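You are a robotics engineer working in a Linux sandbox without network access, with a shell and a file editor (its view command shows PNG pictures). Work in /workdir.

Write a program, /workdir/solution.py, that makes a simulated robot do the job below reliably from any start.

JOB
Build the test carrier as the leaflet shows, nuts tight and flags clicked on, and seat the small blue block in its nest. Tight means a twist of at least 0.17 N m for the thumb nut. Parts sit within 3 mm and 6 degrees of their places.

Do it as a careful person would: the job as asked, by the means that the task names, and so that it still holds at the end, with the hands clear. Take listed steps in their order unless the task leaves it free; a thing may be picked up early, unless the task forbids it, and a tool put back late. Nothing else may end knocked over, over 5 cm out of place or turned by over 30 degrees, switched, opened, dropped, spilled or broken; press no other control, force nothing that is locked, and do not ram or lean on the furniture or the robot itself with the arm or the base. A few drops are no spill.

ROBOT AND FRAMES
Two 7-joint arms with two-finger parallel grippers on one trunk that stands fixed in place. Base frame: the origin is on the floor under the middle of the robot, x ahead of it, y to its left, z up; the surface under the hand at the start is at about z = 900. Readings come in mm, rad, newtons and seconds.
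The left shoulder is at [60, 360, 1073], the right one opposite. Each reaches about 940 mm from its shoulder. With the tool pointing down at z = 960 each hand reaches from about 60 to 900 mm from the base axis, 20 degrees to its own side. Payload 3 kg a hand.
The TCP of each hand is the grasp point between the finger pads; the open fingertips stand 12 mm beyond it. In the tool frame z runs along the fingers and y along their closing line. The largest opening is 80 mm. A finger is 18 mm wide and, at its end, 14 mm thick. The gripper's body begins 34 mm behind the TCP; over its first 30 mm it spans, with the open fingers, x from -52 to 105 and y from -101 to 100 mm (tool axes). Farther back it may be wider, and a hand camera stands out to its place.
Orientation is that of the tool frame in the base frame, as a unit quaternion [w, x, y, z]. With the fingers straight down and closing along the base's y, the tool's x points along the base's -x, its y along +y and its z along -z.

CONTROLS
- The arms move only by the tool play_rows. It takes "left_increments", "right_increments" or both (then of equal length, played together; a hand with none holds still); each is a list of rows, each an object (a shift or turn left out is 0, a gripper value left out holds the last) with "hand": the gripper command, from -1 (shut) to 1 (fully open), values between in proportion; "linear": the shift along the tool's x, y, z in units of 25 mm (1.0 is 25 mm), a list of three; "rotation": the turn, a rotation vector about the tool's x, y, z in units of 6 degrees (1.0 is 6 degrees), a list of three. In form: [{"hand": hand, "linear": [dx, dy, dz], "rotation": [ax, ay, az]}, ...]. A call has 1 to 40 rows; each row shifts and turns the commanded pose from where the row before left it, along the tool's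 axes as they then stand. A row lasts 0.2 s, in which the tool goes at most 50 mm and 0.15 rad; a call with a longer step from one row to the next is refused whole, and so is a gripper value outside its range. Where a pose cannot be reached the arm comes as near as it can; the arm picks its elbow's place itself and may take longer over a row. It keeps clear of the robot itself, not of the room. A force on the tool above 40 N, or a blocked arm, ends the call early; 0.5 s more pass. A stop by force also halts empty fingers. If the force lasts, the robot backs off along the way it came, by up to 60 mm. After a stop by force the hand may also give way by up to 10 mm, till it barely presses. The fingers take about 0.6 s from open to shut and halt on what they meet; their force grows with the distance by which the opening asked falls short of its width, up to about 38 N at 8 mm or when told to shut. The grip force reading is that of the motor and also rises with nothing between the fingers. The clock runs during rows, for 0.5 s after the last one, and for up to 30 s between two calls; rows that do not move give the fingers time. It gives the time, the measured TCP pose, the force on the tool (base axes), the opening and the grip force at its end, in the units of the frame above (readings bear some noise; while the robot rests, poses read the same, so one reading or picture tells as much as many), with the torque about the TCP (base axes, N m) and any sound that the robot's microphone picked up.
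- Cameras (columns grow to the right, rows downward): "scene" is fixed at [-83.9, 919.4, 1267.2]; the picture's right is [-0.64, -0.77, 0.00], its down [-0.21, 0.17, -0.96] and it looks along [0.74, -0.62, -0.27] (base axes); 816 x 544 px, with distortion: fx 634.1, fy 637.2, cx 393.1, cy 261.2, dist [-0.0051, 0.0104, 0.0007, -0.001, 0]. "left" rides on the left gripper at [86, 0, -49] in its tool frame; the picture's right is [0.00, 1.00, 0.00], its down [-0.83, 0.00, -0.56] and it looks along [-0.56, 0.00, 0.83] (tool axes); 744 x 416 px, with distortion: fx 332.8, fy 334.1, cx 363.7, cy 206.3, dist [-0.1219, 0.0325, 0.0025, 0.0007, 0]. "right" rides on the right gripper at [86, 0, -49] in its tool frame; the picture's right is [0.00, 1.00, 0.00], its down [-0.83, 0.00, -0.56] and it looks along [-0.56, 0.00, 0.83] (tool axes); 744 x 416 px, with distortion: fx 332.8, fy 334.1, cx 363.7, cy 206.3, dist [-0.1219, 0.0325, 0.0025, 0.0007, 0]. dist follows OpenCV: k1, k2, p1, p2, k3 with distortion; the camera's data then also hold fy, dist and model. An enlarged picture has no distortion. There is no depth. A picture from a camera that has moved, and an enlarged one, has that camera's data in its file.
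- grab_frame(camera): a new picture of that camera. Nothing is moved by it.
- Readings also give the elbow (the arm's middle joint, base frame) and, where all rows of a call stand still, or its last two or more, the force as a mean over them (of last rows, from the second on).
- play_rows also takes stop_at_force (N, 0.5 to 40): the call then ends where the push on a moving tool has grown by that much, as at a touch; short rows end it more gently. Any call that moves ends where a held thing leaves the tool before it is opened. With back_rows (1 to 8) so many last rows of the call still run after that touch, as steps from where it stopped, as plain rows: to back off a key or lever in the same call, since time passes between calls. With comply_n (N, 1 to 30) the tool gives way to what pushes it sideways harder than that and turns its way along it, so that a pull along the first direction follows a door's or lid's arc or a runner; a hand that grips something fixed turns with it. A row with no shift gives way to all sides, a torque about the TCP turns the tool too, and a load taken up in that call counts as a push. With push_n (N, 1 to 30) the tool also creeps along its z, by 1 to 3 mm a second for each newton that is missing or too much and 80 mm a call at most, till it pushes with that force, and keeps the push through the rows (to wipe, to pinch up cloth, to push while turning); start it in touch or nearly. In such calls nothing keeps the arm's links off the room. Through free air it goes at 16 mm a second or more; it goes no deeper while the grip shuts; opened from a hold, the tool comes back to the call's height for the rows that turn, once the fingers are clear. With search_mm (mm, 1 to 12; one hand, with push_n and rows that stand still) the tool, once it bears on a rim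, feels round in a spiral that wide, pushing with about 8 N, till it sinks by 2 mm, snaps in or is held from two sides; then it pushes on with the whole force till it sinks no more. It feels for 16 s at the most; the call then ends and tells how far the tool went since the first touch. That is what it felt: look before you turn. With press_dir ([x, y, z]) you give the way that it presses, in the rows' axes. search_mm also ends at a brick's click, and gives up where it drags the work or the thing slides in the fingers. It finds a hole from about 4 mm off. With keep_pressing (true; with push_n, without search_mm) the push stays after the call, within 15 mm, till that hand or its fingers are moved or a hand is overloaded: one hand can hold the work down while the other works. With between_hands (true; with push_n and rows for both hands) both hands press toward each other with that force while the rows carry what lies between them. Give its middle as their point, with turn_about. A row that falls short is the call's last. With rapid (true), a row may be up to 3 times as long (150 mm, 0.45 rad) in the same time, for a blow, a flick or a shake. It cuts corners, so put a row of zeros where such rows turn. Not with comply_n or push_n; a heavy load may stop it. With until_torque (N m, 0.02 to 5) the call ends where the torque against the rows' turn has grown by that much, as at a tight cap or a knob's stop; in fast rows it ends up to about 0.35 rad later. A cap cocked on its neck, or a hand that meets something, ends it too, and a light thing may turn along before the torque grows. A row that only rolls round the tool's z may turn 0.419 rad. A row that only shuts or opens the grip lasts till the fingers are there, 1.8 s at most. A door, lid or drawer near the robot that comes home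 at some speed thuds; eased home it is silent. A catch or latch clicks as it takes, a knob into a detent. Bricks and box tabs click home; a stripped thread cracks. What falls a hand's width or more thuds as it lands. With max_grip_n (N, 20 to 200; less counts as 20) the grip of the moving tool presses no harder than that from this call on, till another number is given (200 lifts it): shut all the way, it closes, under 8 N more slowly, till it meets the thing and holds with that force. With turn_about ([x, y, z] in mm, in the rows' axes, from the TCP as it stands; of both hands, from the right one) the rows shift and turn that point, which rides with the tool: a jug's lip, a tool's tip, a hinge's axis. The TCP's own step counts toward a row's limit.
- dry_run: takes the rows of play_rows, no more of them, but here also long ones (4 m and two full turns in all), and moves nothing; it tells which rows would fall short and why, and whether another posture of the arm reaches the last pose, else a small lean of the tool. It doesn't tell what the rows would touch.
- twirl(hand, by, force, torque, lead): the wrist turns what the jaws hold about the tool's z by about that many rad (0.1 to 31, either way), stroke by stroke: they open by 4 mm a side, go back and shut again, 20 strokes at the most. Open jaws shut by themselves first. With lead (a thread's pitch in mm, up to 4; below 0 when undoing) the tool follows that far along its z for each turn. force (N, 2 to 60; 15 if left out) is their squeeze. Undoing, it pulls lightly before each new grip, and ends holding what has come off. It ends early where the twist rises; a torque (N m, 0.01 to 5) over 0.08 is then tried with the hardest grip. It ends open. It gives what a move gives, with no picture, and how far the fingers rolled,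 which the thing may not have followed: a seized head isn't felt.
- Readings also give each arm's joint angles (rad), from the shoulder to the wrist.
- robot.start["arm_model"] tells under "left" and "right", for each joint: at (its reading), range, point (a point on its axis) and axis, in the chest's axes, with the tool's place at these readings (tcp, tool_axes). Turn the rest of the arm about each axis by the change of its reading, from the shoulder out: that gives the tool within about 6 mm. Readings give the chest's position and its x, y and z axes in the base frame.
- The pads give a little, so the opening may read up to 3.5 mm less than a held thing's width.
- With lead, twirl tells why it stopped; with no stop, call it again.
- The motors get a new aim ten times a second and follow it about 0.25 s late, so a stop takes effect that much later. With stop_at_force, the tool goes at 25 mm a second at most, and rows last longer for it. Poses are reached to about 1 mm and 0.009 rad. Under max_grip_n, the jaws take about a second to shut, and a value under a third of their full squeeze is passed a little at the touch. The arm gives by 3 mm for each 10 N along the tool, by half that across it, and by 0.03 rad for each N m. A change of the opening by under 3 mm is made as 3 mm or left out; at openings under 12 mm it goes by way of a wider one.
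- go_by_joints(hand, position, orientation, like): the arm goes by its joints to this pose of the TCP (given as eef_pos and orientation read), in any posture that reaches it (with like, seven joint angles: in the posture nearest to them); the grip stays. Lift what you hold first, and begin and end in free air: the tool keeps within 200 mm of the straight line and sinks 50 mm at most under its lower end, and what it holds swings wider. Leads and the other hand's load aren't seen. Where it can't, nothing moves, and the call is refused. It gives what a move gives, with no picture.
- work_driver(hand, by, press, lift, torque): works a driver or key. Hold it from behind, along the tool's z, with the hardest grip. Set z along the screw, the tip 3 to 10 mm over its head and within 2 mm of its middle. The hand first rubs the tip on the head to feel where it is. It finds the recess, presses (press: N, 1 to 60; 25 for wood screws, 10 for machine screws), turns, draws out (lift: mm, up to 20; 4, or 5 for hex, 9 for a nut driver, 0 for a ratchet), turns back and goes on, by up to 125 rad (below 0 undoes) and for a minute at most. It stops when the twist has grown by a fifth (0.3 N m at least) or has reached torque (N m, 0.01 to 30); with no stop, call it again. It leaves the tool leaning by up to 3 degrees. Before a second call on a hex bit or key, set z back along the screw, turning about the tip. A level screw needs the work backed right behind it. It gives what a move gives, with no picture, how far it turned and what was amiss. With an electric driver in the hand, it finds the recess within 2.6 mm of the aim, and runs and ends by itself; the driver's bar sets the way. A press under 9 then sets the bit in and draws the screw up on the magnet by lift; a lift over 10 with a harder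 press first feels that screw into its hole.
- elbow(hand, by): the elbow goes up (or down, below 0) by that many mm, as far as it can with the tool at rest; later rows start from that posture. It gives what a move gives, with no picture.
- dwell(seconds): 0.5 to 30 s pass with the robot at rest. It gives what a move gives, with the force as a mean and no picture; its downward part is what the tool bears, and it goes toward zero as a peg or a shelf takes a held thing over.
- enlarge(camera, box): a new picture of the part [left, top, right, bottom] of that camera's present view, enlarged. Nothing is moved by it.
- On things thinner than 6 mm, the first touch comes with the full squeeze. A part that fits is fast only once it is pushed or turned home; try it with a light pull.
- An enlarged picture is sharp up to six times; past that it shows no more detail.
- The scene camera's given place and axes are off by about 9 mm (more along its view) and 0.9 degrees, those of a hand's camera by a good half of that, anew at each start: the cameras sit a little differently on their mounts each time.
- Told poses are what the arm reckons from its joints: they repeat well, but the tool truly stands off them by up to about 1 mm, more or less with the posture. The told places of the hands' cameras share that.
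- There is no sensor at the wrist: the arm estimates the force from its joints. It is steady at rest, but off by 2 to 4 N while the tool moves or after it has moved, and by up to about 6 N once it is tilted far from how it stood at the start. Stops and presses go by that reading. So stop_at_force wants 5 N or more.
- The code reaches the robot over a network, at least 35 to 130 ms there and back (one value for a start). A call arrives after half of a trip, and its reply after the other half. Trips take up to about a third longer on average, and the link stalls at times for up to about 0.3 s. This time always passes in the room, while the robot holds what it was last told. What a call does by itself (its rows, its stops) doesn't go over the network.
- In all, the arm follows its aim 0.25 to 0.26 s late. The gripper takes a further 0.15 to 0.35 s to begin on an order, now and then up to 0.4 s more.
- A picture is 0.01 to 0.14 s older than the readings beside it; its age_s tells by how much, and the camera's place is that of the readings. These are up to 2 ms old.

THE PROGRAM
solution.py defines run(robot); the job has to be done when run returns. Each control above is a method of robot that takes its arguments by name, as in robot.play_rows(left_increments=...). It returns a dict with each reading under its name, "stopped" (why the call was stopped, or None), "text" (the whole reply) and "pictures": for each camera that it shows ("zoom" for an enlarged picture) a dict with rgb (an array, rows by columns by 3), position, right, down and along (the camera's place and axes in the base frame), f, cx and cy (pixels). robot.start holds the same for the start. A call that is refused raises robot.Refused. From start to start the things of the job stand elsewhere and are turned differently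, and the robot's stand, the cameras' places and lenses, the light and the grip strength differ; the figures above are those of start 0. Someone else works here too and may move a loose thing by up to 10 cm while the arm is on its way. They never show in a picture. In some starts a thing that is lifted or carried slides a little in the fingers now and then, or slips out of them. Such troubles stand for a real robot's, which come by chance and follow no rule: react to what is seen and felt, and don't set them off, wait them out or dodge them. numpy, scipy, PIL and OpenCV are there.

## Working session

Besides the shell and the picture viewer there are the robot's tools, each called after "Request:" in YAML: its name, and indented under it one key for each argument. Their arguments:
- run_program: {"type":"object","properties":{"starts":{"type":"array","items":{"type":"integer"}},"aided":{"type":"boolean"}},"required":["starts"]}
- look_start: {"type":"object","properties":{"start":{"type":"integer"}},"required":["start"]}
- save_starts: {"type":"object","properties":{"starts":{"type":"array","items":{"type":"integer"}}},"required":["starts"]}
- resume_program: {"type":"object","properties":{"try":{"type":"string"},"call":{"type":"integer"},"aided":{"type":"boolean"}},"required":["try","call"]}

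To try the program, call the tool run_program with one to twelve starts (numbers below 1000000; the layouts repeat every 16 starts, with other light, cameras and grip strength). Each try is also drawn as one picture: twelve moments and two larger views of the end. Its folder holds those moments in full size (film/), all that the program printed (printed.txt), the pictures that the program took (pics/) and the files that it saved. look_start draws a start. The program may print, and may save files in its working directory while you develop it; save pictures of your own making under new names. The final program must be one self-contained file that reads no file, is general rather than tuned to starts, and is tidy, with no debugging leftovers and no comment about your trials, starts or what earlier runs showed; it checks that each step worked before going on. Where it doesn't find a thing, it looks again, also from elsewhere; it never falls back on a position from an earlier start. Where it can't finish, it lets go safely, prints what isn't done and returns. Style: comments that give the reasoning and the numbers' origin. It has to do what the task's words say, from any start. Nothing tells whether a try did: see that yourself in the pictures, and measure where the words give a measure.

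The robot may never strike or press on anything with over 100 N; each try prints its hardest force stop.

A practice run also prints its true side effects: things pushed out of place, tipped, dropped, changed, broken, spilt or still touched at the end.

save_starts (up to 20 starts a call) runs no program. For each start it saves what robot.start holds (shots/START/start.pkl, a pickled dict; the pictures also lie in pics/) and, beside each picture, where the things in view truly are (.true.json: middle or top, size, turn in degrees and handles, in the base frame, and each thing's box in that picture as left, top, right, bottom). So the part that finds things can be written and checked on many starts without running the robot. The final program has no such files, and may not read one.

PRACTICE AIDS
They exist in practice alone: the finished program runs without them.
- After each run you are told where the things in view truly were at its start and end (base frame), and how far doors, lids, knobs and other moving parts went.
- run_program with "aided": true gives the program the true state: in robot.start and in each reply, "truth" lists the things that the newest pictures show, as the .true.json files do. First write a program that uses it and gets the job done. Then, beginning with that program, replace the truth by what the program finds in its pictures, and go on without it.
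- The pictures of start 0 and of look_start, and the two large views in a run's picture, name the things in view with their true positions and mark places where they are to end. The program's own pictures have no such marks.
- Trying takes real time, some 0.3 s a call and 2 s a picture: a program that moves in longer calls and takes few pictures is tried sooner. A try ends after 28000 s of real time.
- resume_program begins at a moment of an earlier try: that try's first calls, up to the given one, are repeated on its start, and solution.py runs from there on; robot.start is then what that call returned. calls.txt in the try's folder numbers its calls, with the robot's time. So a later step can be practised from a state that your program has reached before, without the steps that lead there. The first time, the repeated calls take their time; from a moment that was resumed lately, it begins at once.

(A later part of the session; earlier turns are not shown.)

```bash
cd /workdir; cat src/70_job.py
```

```text
# ------------------------------------------------------------------------------------- the job

TRIES = 12                            # for each step; setting a fallen part upright uses up a few
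THREAD_PITCH, THREAD_TURNS = 1.0, 6   # from the start of the thread till the nut is on its washer
TORQUES = 0.25, 0.25, 0.22, 0.2       # N m: more than the 0.17 asked for, and less if the pads slip
LEDGE = 53.5                          # parts catch at this height on a stud, where its thread ends
FLAG_PUSHES = 22, 30                  # N: push fits go home under 24 N at the most


def seats_on(jig, puck):
    """The leaflet's steps. Each part's height follows from those of the parts under it."""
    def on_studs(shape, xs, z, slides):
        return [Seat(shape, jig, shift(x, 0, z), STUD_TOP - z, slides) for x in xs]

    studs = (STUD, -STUD)
    return (on_studs(BRACKET, [0], DECK, (7, 10, 14, 18, 24))
            + on_studs(SPACER, studs, DECK + 5, (1, 5, 10, 15, 20))
            + on_studs(PUCK, [0], DECK + 21, (0.5, 4))
            + on_studs(WASHER, studs, DECK + 29, (9, 11, 13))
            + on_studs(NUT, studs, DECK + 32 + THREAD_PITCH * THREAD_TURNS, (-1,))
            + [Seat(FLAG, puck, shift(0, y, 9.5), 10.5, (1.5,)) for y in studs]
            + [Seat(BLOCK, puck, shift(z=8), 16, (0.5, 3))])


def least_match(part):
    """How well a part has to match before it is grasped. A fallen one's tilt is known less well."""
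    return GOOD_MATCH if part.is_upright() else PRESENT


class Job(Bench):
    """The handling of the parts."""

    def __init__(self, robot):
        super().__init__(robot)
        self.fastened, self.undone = set(), 'all steps'

    # Going in and out

    def descend(self, arm, way, part):
        """Goes down through these poses, ready to stop at a touch."""
        if arm.move(*way, speed=25, stop_at=10)['stopped']:
            raise Trouble(f'the hand met something on its way to the {part.shape.name}')

    def withdraw(self, arm, way):
        """Lifts the hand through those poses of a way that lie above it. A part that sticks is let go."""
        def rest_of_way():
            return [pose for pose in way[:-1] if pose[2, 3] > arm.pose[2, 3] + 1] + way[-1:]

        if part := self.load(arm):
            with contextlib.suppress(Slip):
                if not arm.move(*rest_of_way(), speed=25, stop_at=15)['stopped']:
                    return
            self.lose(part)
        if arm.is_squeezing:
            arm.grip(arm.opening + RELEASE_PLAY)
        arm.move(*rest_of_way(), speed=80)

    def rise(self, arm, top):
        """Lifts the hand straight up to the height of the pose top."""
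        self.withdraw(arm, [raised(arm.aim, top[2, 3] - arm.aim[2, 3])])

    def release(self, part, pose, base=None):
        arm = part.on
        if not self.load(arm):
            raise Slip(f'the {part.shape.name} has slipped out')
        arm.grip(max(GRIPS[part.shape].width, arm.opening) + RELEASE_PLAY)
        part.put(pose, base)

    # Taking a part

    def drag(self, part, seat):
        """Draws a part into the open under the shut fingertips, which cling better than the counter."""
        if not (plan := plan_drag(self.arms, part, seat, self.others(part))):
            return False
        arm, touch, way = plan
        top = raised(touch, CARRY - COUNTER)
        self.travel(arm, top, 2)
        self.lose(part)
        try:
            arm.glide(top)
            self.descend(arm, [raised(touch, 10)], part)
            arm.move(raised(touch, -5), speed=8, stop_at=5)
            arm.wipe(way @ arm.aim, 7)
            part.put(way @ part.pose)
        finally:
            self.rise(arm, top)
        return True

    def choose_grasp(self, part, seat, failed):
        """Plans a grasp. If another loose part leaves too little room, that one is set aside first."""
        is_leaning = part.shape is BRACKET and not part.is_upright()   # no finger gets at its lower edge
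        grasp = None if is_leaning else plan_grasp(self.arms, part, seat, self.things, failed)[0]
        if seat and not is_leaning and (not grasp or grasp.room < 0):
            for other in self.others(part):
                if other.shape in GRIPS and other.on is None and apart(other.pose, part.pose) < 130:
                    freed, _ = plan_grasp(self.arms, part, seat, self.others(other), failed)
                    if freed and freed.room > 2:
                        self.pick(other, None, failed)
                        self.set_aside(other)
                        return self.choose_grasp(part, seat, failed)
        if not grasp:
            if not self.drag(part, seat):
                self.lose(part)   # a new look may show more room
            raise Trouble(f'there is no room to grasp the {part.shape.name}')
        return grasp

    def correct(self, grasp):
        """The grasp for where its part and the neighbours are seen now."""
        arm, part = grasp.arm, grasp.part
        if part in self.recheck([arm.look()], part.pose, least_match(part)):
            self.lose(part)
            raise Trouble(f'the {part.shape.name} is not where it was')
        clouds = clouds_for(part, self.things)
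        exact = Grasp(arm, part, grasp.yaw, grasp.bends).weigh(*clouds)
        if exact.room < min(grasp.room, AMPLE) - 2:
            exact = exact.improved(clouds, 150, np.random.default_rng(0))
        if exact.room <= SCANT:
            raise Trouble(f'there is less room at the {part.shape.name} than it seemed')
        return exact

    def close_on(self, grasp):
        """Shuts the fingers on the part. Gives the poses in the tool frame at which it may sit then."""
        arm, part = grasp.arm, grasp.part
        if grasp.needs_tips:   # the counter's height is felt better than it is known
            arm.move(raised(arm.aim, -5), speed=4, stop_at=5)
            arm.move(raised(arm.aim, 0.5))
        held = inverse(arm.pose) @ part.pose
        arm.grip(0)
        # The pads give by up to 3.5 mm; a part that has not turned square yet reads wider.
        if not -3.5 < arm.opening - grasp.grip.width < 2 + 0.5 * np.abs(grasp.bends[[1, 3]]).sum():
            closed = arm.opening
            arm.grip(grasp.opening)
            self.lose(part)
            raise Trouble(f'the fingers closed to {closed:.1f} mm on the {part.shape.name}')
        # Closing draws the part to the middle between the fingers, and may turn it square to them.
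        holds = [shift(y=-apply(held, grasp.pinch)[1]) @ held]
        for skew, lean in ((0.5, 0.5), (0, 0), (0, 1)):
            square = Grasp(arm, part, grasp.yaw, grasp.bends * (1, skew, 1, lean, 1, 1, 1))
            holds.append(inverse(square.tool) @ part.pose)
        part.local, part.on = holds.pop(), arm
        return holds

    def pick(self, part, seat, failed):
        """Takes a loose part, lifts it and measures how it sits in the fingers."""
        grasp = self.choose_grasp(part, seat, failed)
        arm = grasp.arm
        failed.append(grasp)   # till it has proved good
        self.travel(arm, grasp.way[-1], grasp.opening)
        grasp = self.correct(grasp)
        arm.move(grasp.way[-1], opening=grasp.opening)
        try:
            self.descend(arm, grasp.way[-2:0:-1], part)
            before, views = part.pose, [arm.look()]
            if is_in_view(part, views, self.things):
                if settle(part, views, self.things, 2.5) < least_match(part) or apart(before, part.pose) > 3:
                    self.lose(part)
                    raise Trouble(f'the {part.shape.name} has moved')
            grasp = Grasp(arm, part, grasp.yaw, grasp.bends)
            arm.glide(grasp.way[1])
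            self.descend(arm, grasp.way[:1], part)
            holds = self.close_on(grasp)
            failed.pop()
        finally:
            self.withdraw(arm, grasp.way)
        if part.on is not arm:
            raise Trouble(f'the {part.shape.name} has not come along')
        self.check_hold(arm.look(), part, holds)

    def set_down(self, part, tool):
        """Lowers the part in the hand till it touches, at about this pose of the tool, and lets go."""
        arm, top = part.on, part.on.aim
        try:
            if not arm.move(raised(tool, 6), speed=25, stop_at=8)['stopped']:
                arm.move(raised(tool, -15), speed=6, stop_at=5)
            pose = tool @ part.local
            self.release(part, raised(pose, COUNTER - apply(pose, part.shape.points)[:, 2].min()))
        finally:
            self.rise(arm, top)

    def set_aside(self, part, seat=None):
        """Sets the part in the hand down on bare counter, as upright as the hand can."""
        tool, short = plan_staging(self.arms, part, seat, self.others(part), *self.counter)
        self.travel(part.on, raised(tool, CARRY - COUNTER))
        self.set_down(part, tool)
        if short > 5:   # it tips onto its foot or onto its side
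            self.lose(part)

    # Putting a part on

    def ease_past(self, part, goal):
        """Rocks a part down from the present height by 5 mm, to the pose goal. It sways about its
        place with three unlike periods, so that its holes often cross the studs' middles, and
        bears on what holds it up with 5 N at most. Says whether it has followed."""
        arm, rows = part.on, 22
        height, phase = arm.aim[2, 3] - (goal @ inverse(part.local))[2, 3], 0
        for lower in (height / 2, 0):
            for size in (2, 2, 2.6, 2.6):
                poses = []
                for k in range(1, rows + 1):
                    x, y, yaw = size * min(1, k / 2, (rows - k) / 2) * np.sin((phase + k) * np.array([1.1, 0.83, 0.61]))
                    sway = shift(x, y, np.interp(k, (0, 14), (height, lower))) @ turn('z', 0.6 * yaw)
                    poses.append(goal @ sway @ inverse(part.local))
                arm.follow(poses)
                height, phase = lower, phase + rows
                if arm.pose[2, 3] - arm.aim[2, 3] < 1:
                    break
            else:
                return False
        return True

    def thread_on(self, part, seat, home):
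        """Lowers a part past the places where it can catch; says whether it got past them all."""
        arm, has_two_holes = part.on, part.shape in (BRACKET, PUCK)

        def tool(height):
            return raised(home, height) @ inverse(part.local)

        arm.move(tool(CARRY - home[2, 3]), tool(seat.mouth + 5), speed=50)
        arm.glide(tool(seat.mouth + 2.5))
        ledge = self.jig.pose[2, 3] + LEDGE - home[2, 3]
        for catch in (seat.mouth, ledge) if part.shape in (BRACKET, SPACER, PUCK) else (seat.mouth,):
            # Other parts mostly slip over the chamfer of their stud, pin or nest by themselves.
            is_easy = catch == seat.mouth and not has_two_holes
            if not is_easy or arm.move(tool(catch - 4), speed=8, stop_at=6)['stopped']:
                if arm.move(tool(catch + 1), speed=20, stop_at=12)['stopped']:
                    return False
                if not self.ease_past(part, raised(home, catch - 4)):
                    return False
            if part.shape.period:   # with one end caught, a wide part swings in the fingers and is hardly felt
                arm.move(tool(catch - 6), speed=10)
                before = part.points()
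                self.check_hold(arm.look(), part)
                if np.max(part.points()[:, 2] - before[:, 2]) > 3.5:
                    return False
        return True

    def place(self, part, seat):
        """Takes the part in the hand to its seat, lowers it by feel and lets go. If it cannot go
        there the way it is held, it is set down to be grasped anew."""
        arm, cloud = part.on, Cloud(self.others(part), seat.pose)
        placing, cost = plan_placing(arm, part.local, seat, cloud)
        if cost > 1.5 * RELAY or abs(tilt_of(part.local)) > 60:
            return self.set_aside(part, seat)
        yaw, slide = placing
        top = raised(seat.pose @ turn('z', yaw), CARRY - seat.pose[2, 3]) @ inverse(part.local)
        self.travel(arm, top)
        view = arm.look()
        self.check_hold(view, part)
        self.check_jig(view)
        home = seat.pose @ turn('z', yaw)
        tool = raised(home, slide) @ inverse(part.local)
        if arm.room([tool], GRIPS[part.shape].width + RELEASE_PLAY, Cloud(self.others(part), home)) < SCANT - 2:
            raise Trouble(f'the {part.shape.name} has slid so far that the hand has no room')
        try:
            if not self.thread_on(part, seat, home):
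                raise Trouble(f'the {part.shape.name} does not go on')
            arm.move(raised(arm.aim, home[2, 3] + slide - part.pose[2, 3]), speed=15, stop_at=10)
            self.release(part, home, seat.base)
        finally:
            self.rise(arm, top)

    def is_seated(self, part, view):
        """Whether a view shows a part in its seat and all the way down."""
        if not self.find_jig(view, part):
            return False
        home = part.local
        match = fit([(view, part)], {part: (0.6, 0.6, 3, 1, 1, 1)}, (3, 2, 1), self.things)
        high, part.local = (part.local - home)[2, 3], home
        return match >= GOOD_MATCH and high < 2

    def inspect(self, part, seat):
        """Checks a part that has been put on: in a picture from where the hand is and, if that
        leaves a doubt, in slanting ones from several sides, which show heights better."""
        if self.is_seated(part, self.arms[0].look()):
            return
        views = self.look_round(part.pose, CARRY + 50, CAMERA_SLANT)
        verdicts = [self.is_seated(part, view) for view in views if is_in_view(part, [view], self.things)]
        if 2 * sum(verdicts) > len(verdicts):
            return
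        if not any(self.find_jig(view, part) for view in views):
            self.lose(self.jig)
            raise Trouble('the jig is not where it was')
        self.lose(part)
        self.find_lost(seat)
        if part.on is None:
            raise Trouble(f'the {part.shape.name} is not in its place')

    # Making parts fast

    def free_rolls(self, part, height, opening):
        """The arm that can turn farthest with its TCP so high over a part's underside, pointing
        straight down, and the highest and lowest roll that it has room for."""
        cloud, choices = Cloud(self.others(part), part.pose), []
        for arm in self.arms:
            rolls = np.linspace(arm.most_roll - 6, 6 - arm.most_roll, 31)
            rooms = [arm.room([self.over(arm, part, height, roll)], opening, cloud) for roll in rolls]
            for is_free, group in itertools.groupby(zip(rolls, rooms), key=lambda entry: entry[1] > 0):
                span = [roll for roll, _ in group]
                if is_free:   # changing arms takes time
                    choices.append((span[0] - span[-1] + 30 * (arm is self.arms[0]), arm, span[0], span[-1]))
        if not choices:
            raise Trouble(f'there is no room over the {part.shape.name}')
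        return max(choices, key=lambda choice: choice[0])[1:]

    @staticmethod
    def over(arm, part, height, roll):
        return arm.pose_of(np.r_[raised(part.pose, height)[:3, 3], roll, 0, 0])

    def tighten(self, nut, seat):
        """Runs a nut down its thread in long light strokes and has the wrist tighten it."""
        grip = GRIPS[NUT]
        height, opening = NUT.height + 1, grip.width + 8   # the fingertips end over the nest's rim
        arm, first, last = self.free_rolls(nut, height + self.turns_made(nut, seat) - THREAD_TURNS, opening)
        top = self.over(arm, nut, height + CARRY - nut.pose[2, 3], first)
        self.travel(arm, top, opening)
        self.check_jig(arm.look())
        try:
            self.descend(arm, [self.over(arm, nut, height, first)], nut)
            # The last quarter turn is left to the wrist, which feels the nut come home.
            while (stroke := min(first - last, (THREAD_TURNS - 0.25 - self.turns_made(nut, seat)) * 360)) > 50:
                arm.glide(self.over(arm, nut, height, first))
                arm.grip(grip.width - 4.5)   # about 20 N
                arm.roll(stroke, THREAD_PITCH)
                nut.local = raised(nut.local, -THREAD_PITCH * stroke / 360)
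                arm.grip(opening)
                arm.roll(-stroke)
            arm.move(self.over(arm, nut, height, min(first, (first + last) / 2 + 60)))
            for torque in TORQUES:
                reply = arm.call('twirl', hand=arm.side, by=12, force=15, torque=torque, lead=THREAD_PITCH)
                if 'rose to the torque' in (reply['stopped'] or ''):
                    break
            else:
                raise Trouble('the nut has not come tight')
            nut.local = raised(nut.local, (self.turns_made(nut, seat) - THREAD_TURNS) * THREAD_PITCH)
        finally:
            self.rise(arm, top)

    @staticmethod
    def turns_made(nut, seat):
        return (seat.pose - nut.pose)[2, 3] / THREAD_PITCH

    def click_on(self, flag):
        """Presses on a flag with the shut fingertips till it is heard to snap."""
        height = FLAG.height + FINGERTIP
        arm, first, last = self.free_rolls(flag, height, 2)
        pressing = self.over(arm, flag, height, np.clip(arm.numbers(arm.pose)[3], last, first))
        self.travel(arm, raised(pressing, 45), 2)
        self.check_jig(arm.look())
        pressing[:3, 3] = raised(flag.pose, height)[:3, 3]
        arm.has_heard_snap = False
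        try:
            self.descend(arm, [raised(pressing, 6)], flag)
            for push in FLAG_PUSHES:
                if not arm.has_heard_snap:   # the arm gives by less than 0.8 mm for each newton
                    arm.glide(raised(pressing, 4))
                    arm.move(raised(pressing, -0.8 * push), speed=4, stop_at=push)
        finally:
            self.rise(arm, raised(pressing, 45))
        if not arm.has_heard_snap:
            flag.put(flag.pose)
            raise Trouble('the flag has not clicked')

    # The steps

    def find_lost(self, seat):
        """Finds what is lost. A part may well have fallen into its seat, or have caught on the way."""
        if self.jig in self.lost:
            self.relocate_jig()
        while self.lost:
            part = self.lost[0]
            is_due = part.shape is seat.shape
            self.relocate(part, (seat.pose[2, 3], COUNTER + LEDGE) if is_due else ())
            if is_due:
                seat.claim(part)

    def mount(self, seat):
        """Does one of the leaflet's steps, or checks it again, and makes good what goes wrong."""
        failed, setbacks = [], 0
        for _ in range(TRIES):
            try:
                load = self.any_load()
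                self.find_lost(seat)
                part = self.part_for(seat)
                if load and (load is not part or setbacks > 1):
                    self.set_aside(load)
                    continue
                if part.on is None:
                    self.pick(part, seat, failed)
                if part.on in self.arms:
                    self.place(part, seat)
                if part.on is seat.base:
                    self.inspect(part, seat)
                    if part.shape in (NUT, FLAG) and part not in self.fastened:
                        self.tighten(part, seat) if part.shape is NUT else self.click_on(part)
                        self.fastened.add(part)
                        self.inspect(part, seat)
                    return
            except Gone:
                raise
            except Trouble as trouble:
                print(f'Setback: {trouble}.')
                setbacks = setbacks + 1 if self.any_load() else 0
        raise Trouble(f'the {seat.shape.name} could not be put in its place')

    def part_for(self, seat):
        """The part that is in this seat or on its way there, else the nearest loose one."""
        parts = [part for part in self.all(seat.shape) if part.on is not seat.base or apart(part.pose, seat.pose) < 5]
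        return min(parts, key=lambda part: (part.on is None, apart(part.pose, seat.pose)))

    def work_through(self, seats):
        for number, seat in enumerate(seats):
            self.undone = ', '.join(later.shape.name for later in seats[number:])
            self.mount(seat)

    def build(self):
        self.survey()
        puck, = self.all(PUCK)
        seats = seats_on(self.jig, puck)
        self.work_through(seats)
        # A last look at all that shows from above.
        self.look_at(raised(puck.pose, 25), (CARRY + 90, OVER_ALL), self.arms)
        self.work_through([seat for seat in seats if seat.shape in (NUT, FLAG, BLOCK)])

    def stand_clear(self):
        """Sets down what is in a hand, if need be right where it is, and takes the hands away."""
        if part := self.any_load():
            with contextlib.suppress(Trouble):
                self.set_aside(part)
        if part := self.any_load():
            self.set_down(part, raised(part.on.aim, COUNTER - part.points()[:, 2].min()))
        self.go(self.arms[0], self.arms[0].waiting)


def run(robot):
    job = Job(robot)
    try:
        job.build()
        print('The carrier is built, its nuts are tight, its flags clicked on, and the block is in its nest.')
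    except Trouble as trouble:
        print(f'Stopped: {trouble}. Not done: {job.undone}.')
    try:
        job.stand_clear()
    except Trouble as trouble:
        print(f'The hand is not clear of the work: {trouble}.')
```

```bash
cd /workdir; cat src/40_arm.py; cat /tmp/ed.py; cat build.sh
```

```text
# ---------------------------------------------------------------------------------------- arms

DOWN = turn('y', 180)   # the tool with its fingers straight down and its camera towards -x
FULL_FRAME = [0, 0, 744, 416]

# What stands out from the fingers, in the tool frame, measured in pictures of the hand.
HAND = [box((-19, 19), (-102, 102), (-64, -34)), box((-24, 24), (-102, 102), (-100, -64)),   # body
        box((-53, -24), (-17, 17), (-85, -47)),     # plug
        box((73, 111), (-16, 16), (-86, -48)),      # camera
        box((24, 80), (-10, 10), (-100, -68)),      # its stalk
        box((-24, 24), (-100, 92), (-165, -100)),   # lead and guide handle
        cylinder(45, (-260, -100))]                 # last link
# The links' lengths follow from the arm model's joint points.
UPPER_ARM, FOREARM, WRIST_ASIDE, WRIST_BEHIND = 326.6, 392.8, 88.0, 207.0
LINK_RADIUS, BULGE = 55.0, 75.0   # the forearm bulges to its left at the wrist
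LONGEST_STRETCH = UPPER_ARM + FOREARM - 4   # just short of the straight arm
SCANT = -2.0    # the least room that will do: it leaves the hand 2 mm
PLENTY = 22.0   # more room than this makes no difference


class Cloud:
    """Points all over some things, to measure room against. For work around one place, low
    points far from it are left out: no part of the arm comes down there."""

    def __init__(self, things, place=None):
        points = np.vstack([np.zeros((0, 3))] + [thing.points() for thing in things])
        if place is not None:
            points = points[4 * (points[:, 2] - COUNTER) > np.hypot(*(points[:, :2] - place[:2, 3]).T) - 125]
        self.points = points[np.argsort(points[:, 2])].T.astype(np.float32, order='C')

    def above(self, z):
        return self.points[:, np.searchsorted(self.points[2], np.float32(z - PLENTY)):]

    def gap(self, solids, pose):
        """How near the solids of something at this pose come to a point or to the counter."""
        lowest, back = min(solid.lowest(pose) for solid in solids), inverse(pose).astype(np.float32)
        least = min(PLENTY, lowest - COUNTER)
        points = back[:3, :3] @ self.above(lowest) + back[:3, 3:]
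        bounds = np.array([solid.bounds for solid in solids], np.float32) + np.float32([[[-PLENTY]], [[PLENTY]]])
        points = points[:, ((points > bounds[:, 0].min(0)) & (points < bounds[:, 1].max(0))).all(0)]
        for solid, (low, high) in zip(solids, bounds):
            near = points[:, ((points > low) & (points < high)).all(0)]
            if near.size:
                least = min(least, solid.distance(near.T).min())
        return least

    def link_gap(self, start, end):
        """The same for a link of the arm between two points."""
        points = self.above(min(start[2], end[2]) - LINK_RADIUS) - np.float32(start)[:, None]
        link = np.float32(end - start)
        aside = points - link[:, None] * np.clip(link @ points / (link @ link), 0, 1)
        return np.sqrt((aside * aside).sum(0).min(initial=1e6)) - LINK_RADIUS


class Arm(Thing):
    """One arm with its gripper and camera. As a thing it is the tool frame, which carries parts."""

    def __init__(self, robot, side, readings):
        self.robot, self.side, self.readings, self.on = robot, side, readings, None
        self.camera = Thing(None, nominal_mount())
        self.aim = self.pose   # rows start from the pose last asked for, not from the one reached
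        self.way_back, self.has_heard_snap = [], False
        model = robot.start['arm_model'][side]
        self.shoulder = np.add(readings['chest position'], model['point'][0])
        self.outward = np.sign(self.shoulder[1])
        self.waiting = shift(340, 520 * self.outward, 1250) @ DOWN   # out of the other arm's way
        # The last joint turns with the tool's yaw against the arm's own heading.
        limits = np.degrees(model['range'][6]) * np.sign(model['axis'][6][2])
        self.middle_roll, self.most_roll = limits.mean(), np.ptp(limits) / 2 - 14

    @property
    def local(self):
        w, *xyz = self.readings[self.side + '_orientation']
        pose = shift(*self.readings[self.side + '_eef_pos'])
        pose[:3, :3] = Rotation.from_quat([*xyz, w]).as_matrix()
        return pose

    @property
    def opening(self):
        return self.readings[self.side + '_width']

    @property
    def is_squeezing(self):
        return self.readings[self.side + '_finger_force'] > 3   # open fingers read 0.1 N

    # Poses are blended as place, roll, tilt and lean, so that the last joint stays in its range.

    def numbers(self, pose):
        axes = pose @ DOWN
        roll = wrap(heading(axes[:, 0]) - heading(pose[:3, 3] - self.shoulder) - self.middle_roll)
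        return np.array([*pose[:3, 3], roll, np.degrees(np.arcsin(-axes[2, 0])), heading(axes[2, 2:0:-1])])

    def pose_of(self, numbers):
        yaw = numbers[3] + heading(numbers[:3] - self.shoulder) + self.middle_roll
        return shift(*numbers[:3]) @ turn('z', yaw) @ turn('y', numbers[4]) @ turn('x', numbers[5]) @ DOWN

    def between(self, start, end, step, angle):
        """The poses after start up to end, at most a step and an angle apart."""
        first = self.numbers(start)
        way = self.numbers(end) - first
        # The hand swings with the arm, and fastest where it passes nearest to the shoulder.
        headings = heading((first[:3] + np.linspace(0, 1, 17)[:, None] * way[:3] - self.shoulder).T)
        swing = np.abs(16 * wrap(np.diff(headings)) + way[3]).max()
        count = int(max(np.linalg.norm(way[:3]) / step, np.hypot(swing + abs(way[5]), way[4]) / angle)) + 1
        return [self.pose_of(first + way * k / count) for k in range(1, count + 1)]

    def joints(self, tool):
        """Where the last joint and the wrist are for this tool pose."""
        axis = tool[:3, 2]
        last = tool[:3, 3] - WRIST_BEHIND * axis
        back = self.shoulder - last
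        return last, last + WRIST_ASIDE * unit(back - (back @ axis) * axis)

    def stretch(self, tool):
        return np.linalg.norm(self.joints(tool)[1] - self.shoulder)

    def elbow(self, wrist):
        """Where the elbow is for this place of the wrist: as high as it can be."""
        stretch, ahead = np.linalg.norm(wrist - self.shoulder), unit(wrist - self.shoulder)
        along = (stretch ** 2 + UPPER_ARM ** 2 - FOREARM ** 2) / (2 * stretch)
        aside = np.sqrt(max(0.0, UPPER_ARM ** 2 - along ** 2))
        return self.shoulder + along * ahead + aside * unit((0, 0, 1) - ahead[2] * ahead)

    def reserve(self, tool):
        """How far within the arm's reach a pose is; below 0 it is out of reach. More than 340 mm
        over the middle, the hand would meet the other arm where that one waits. The wrist bends
        one way only: to point the hand higher than the forearm, it would have to flip over."""
        stretch, wrist = self.stretch(tool), self.joints(tool)[1]
        forearm = unit(wrist - self.elbow(wrist))
        under = unit(forearm[2] * forearm - (0, 0, 1)) * np.sign(forearm[:2] @ (wrist - self.shoulder)[:2])
        return min(LONGEST_STRETCH - stretch, stretch - 290, tool[1, 3] * self.outward + 340,
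                   self.most_roll - abs(self.numbers(tool)[3]), 2 * (np.degrees(tool[:3, 2] @ under) - 4))

    def links(self, tool):
        """The ends of the wrist's and the forearm's links for this tool pose."""
        last, wrist = self.joints(tool)
        elbow = self.elbow(wrist)
        bulge = wrist + BULGE * unit(np.cross(wrist - self.shoulder, tool[:3, 2]))
        return (last, wrist), (wrist, elbow), (bulge, (wrist + elbow) / 2)

    def gaps(self, tool, opening, cloud):
        """The room of the hand, the fingers and the links, beyond what the errors of seeing and
        moving need. The fingers' place is known best and they have to work close to things, so
        their millimetres count threefold."""
        yield cloud.gap(HAND, tool) - 4
        yield 3 * (cloud.gap(fingers(round(opening)).solids, tool) - 1)
        yield min(cloud.link_gap(*ends) for ends in self.links(tool)) - 6

    def room(self, tools, opening, cloud, hopeless=SCANT):
        """The least reserve or gap at any of these poses. Once it is less than hopeless, no more is measured."""
        least = PLENTY
        for room in itertools.chain(map(self.reserve, tools), *(self.gaps(tool, opening, cloud) for tool in tools)):
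            least = min(least, room)
            if least < hopeless:
                break
        return least

    def call(self, control, **arguments):
        try:
            reply = getattr(self.robot, control)(**arguments)
        except self.robot.Refused as refusal:
            raise Trouble(f'the robot has refused a call ({refusal})') from refusal
        self.readings.update(reply)
        self.has_heard_snap |= 'snap' in reply['text']
        if reply['stopped'] or control == 'twirl':
            self.aim = self.pose
        if 'left the tool' in (reply['stopped'] or ''):
            raise Slip(f'a part has slipped out of the {self.side} hand')
        return reply

    def play(self, rows, **options):
        """Plays rows, in as many calls as they need, and gives the last reply."""
        for first in range(0, len(rows), 40):
            reply = self.call('play_rows', **{self.side + '_increments': rows[first:first + 40]}, **options)
            if reply['stopped']:
                break
        return reply

    def rows_through(self, poses):
        steps = [inverse(before) @ after for before, after in itertools.pairwise([self.aim] + poses)]
        return [{'linear': list(step[:3, 3] / 25),
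                 'rotation': list(Rotation.from_matrix(step[:3, :3]).as_rotvec(degrees=True) / 6)} for step in steps]

    def follow(self, poses, opening=None, stop_at=None):
        """Goes through the poses, one to a row. With stop_at it ends at a push of so many
        newtons; without, it has to get there."""
        rows = self.rows_through(poses)
        if opening is not None:
            rows[0]['hand'] = opening / 40 - 1
        # The arm lags: two still rows let it come to rest.
        reply = self.play(rows, stop_at_force=stop_at) if stop_at else self.play(rows + [{}, {}])
        if stop_at and reply['stopped']:   # the robot's aim is then the point of the way that the tool has reached
            nearest = min(poses, key=lambda pose: np.linalg.norm((pose - self.pose)[:3, 3]))
            self.aim = raised(nearest, self.pose[2, 3] - nearest[2, 3])
            return reply
        miss = np.linalg.norm((self.pose - poses[-1])[:3, 3])
        if reply['stopped'] or miss > 8:
            self.aim = self.pose
            raise Trouble(f"the {self.side} hand stopped {miss:.0f} mm short ({reply['stopped']})")
        self.aim = poses[-1]
        return reply

    def move(self, *goals, speed=200, **how):
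        """Goes straight from goal to goal, at speed mm/s."""
        poses = [self.aim]
        for goal in goals:
            poses += self.between(poses[-1], goal, speed / 5, 7)
        return self.follow(poses[1:], **how)

    def glide(self, *goals, **how):
        """A move from free air. It counts from where the tool is, which takes out the arm's error."""
        self.aim = self.pose
        return self.move(*goals, **how)

    def wipe(self, goal, push):
        """Goes to the goal at 15 mm/s, pressing down with so many newtons on what is under the hand."""
        rows = self.rows_through(self.between(self.aim, goal, 3, 7))
        self.play(rows, push_n=push, press_dir=list(-self.aim[2, :3]))
        self.aim = self.pose

    def roll(self, angle, lead=0.0):
        """Turns the tool about its z, and follows a thread of this pitch."""
        count = int(abs(angle) / 23) + 1   # a row may roll by 24 degrees
        return self.follow([self.aim @ turn('z', angle * k / count) @ shift(z=lead * angle / 360 * k / count)
                            for k in range(1, count + 1)])

    @property
    def is_twisted(self):
        """On long ways the first and third joints can turn against each other, till they near their limits."""
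        return np.abs(self.readings[self.side + '_joint angles'][0:3:2]).max() > 1.6

    def untwist(self):
        """Takes on the posture that the arm had at the start, with the tool where it is."""
        position, orientation = (self.readings[self.side + key] for key in ('_eef_pos', '_orientation'))
        self.call('go_by_joints', hand=self.side, position=position, orientation=orientation,
                  like=self.robot.start[self.side + '_joint angles'])
        self.aim = self.pose

    def grip(self, opening):
        return self.play([{'hand': opening / 40 - 1}])

    def look(self):
        """A picture from the hand's camera. An enlarged one comes without distortion."""
        picture = self.call('enlarge', camera=self.side, box=FULL_FRAME)['pictures']['zoom']
        return View(picture, self.pose, self.camera, self.opening)


def sub(f,a,b,n=1):
    s=open(f).read(); assert s.count(a)>=1,(f,a); assert n!=1 or s.count(a)==1,(f,a,s.count(a)); open(f,'w').write(s.replace(a,b))
def span(f,a,b,new):
    s=open(f).read(); i=s.index(a); j=s.index(b,i) if b else len(s); open(f,'w').write(s[:i]+new+s[j:])
S,V,A,P,B,J=('/workdir/src/%s.py'%n for n in ('20_shapes','30_vision','40_arm','50_plan','60_bench','70_job'))
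#!/bin/sh
# build.sh [dev]: concatenates src into solution.py
cd /workdir; cat src/*.py > solution.py
[ "$1" = dev ] && cat dev/hook.py >> solution.py
python -m py_compile solution.py && wc -l solution.py
```

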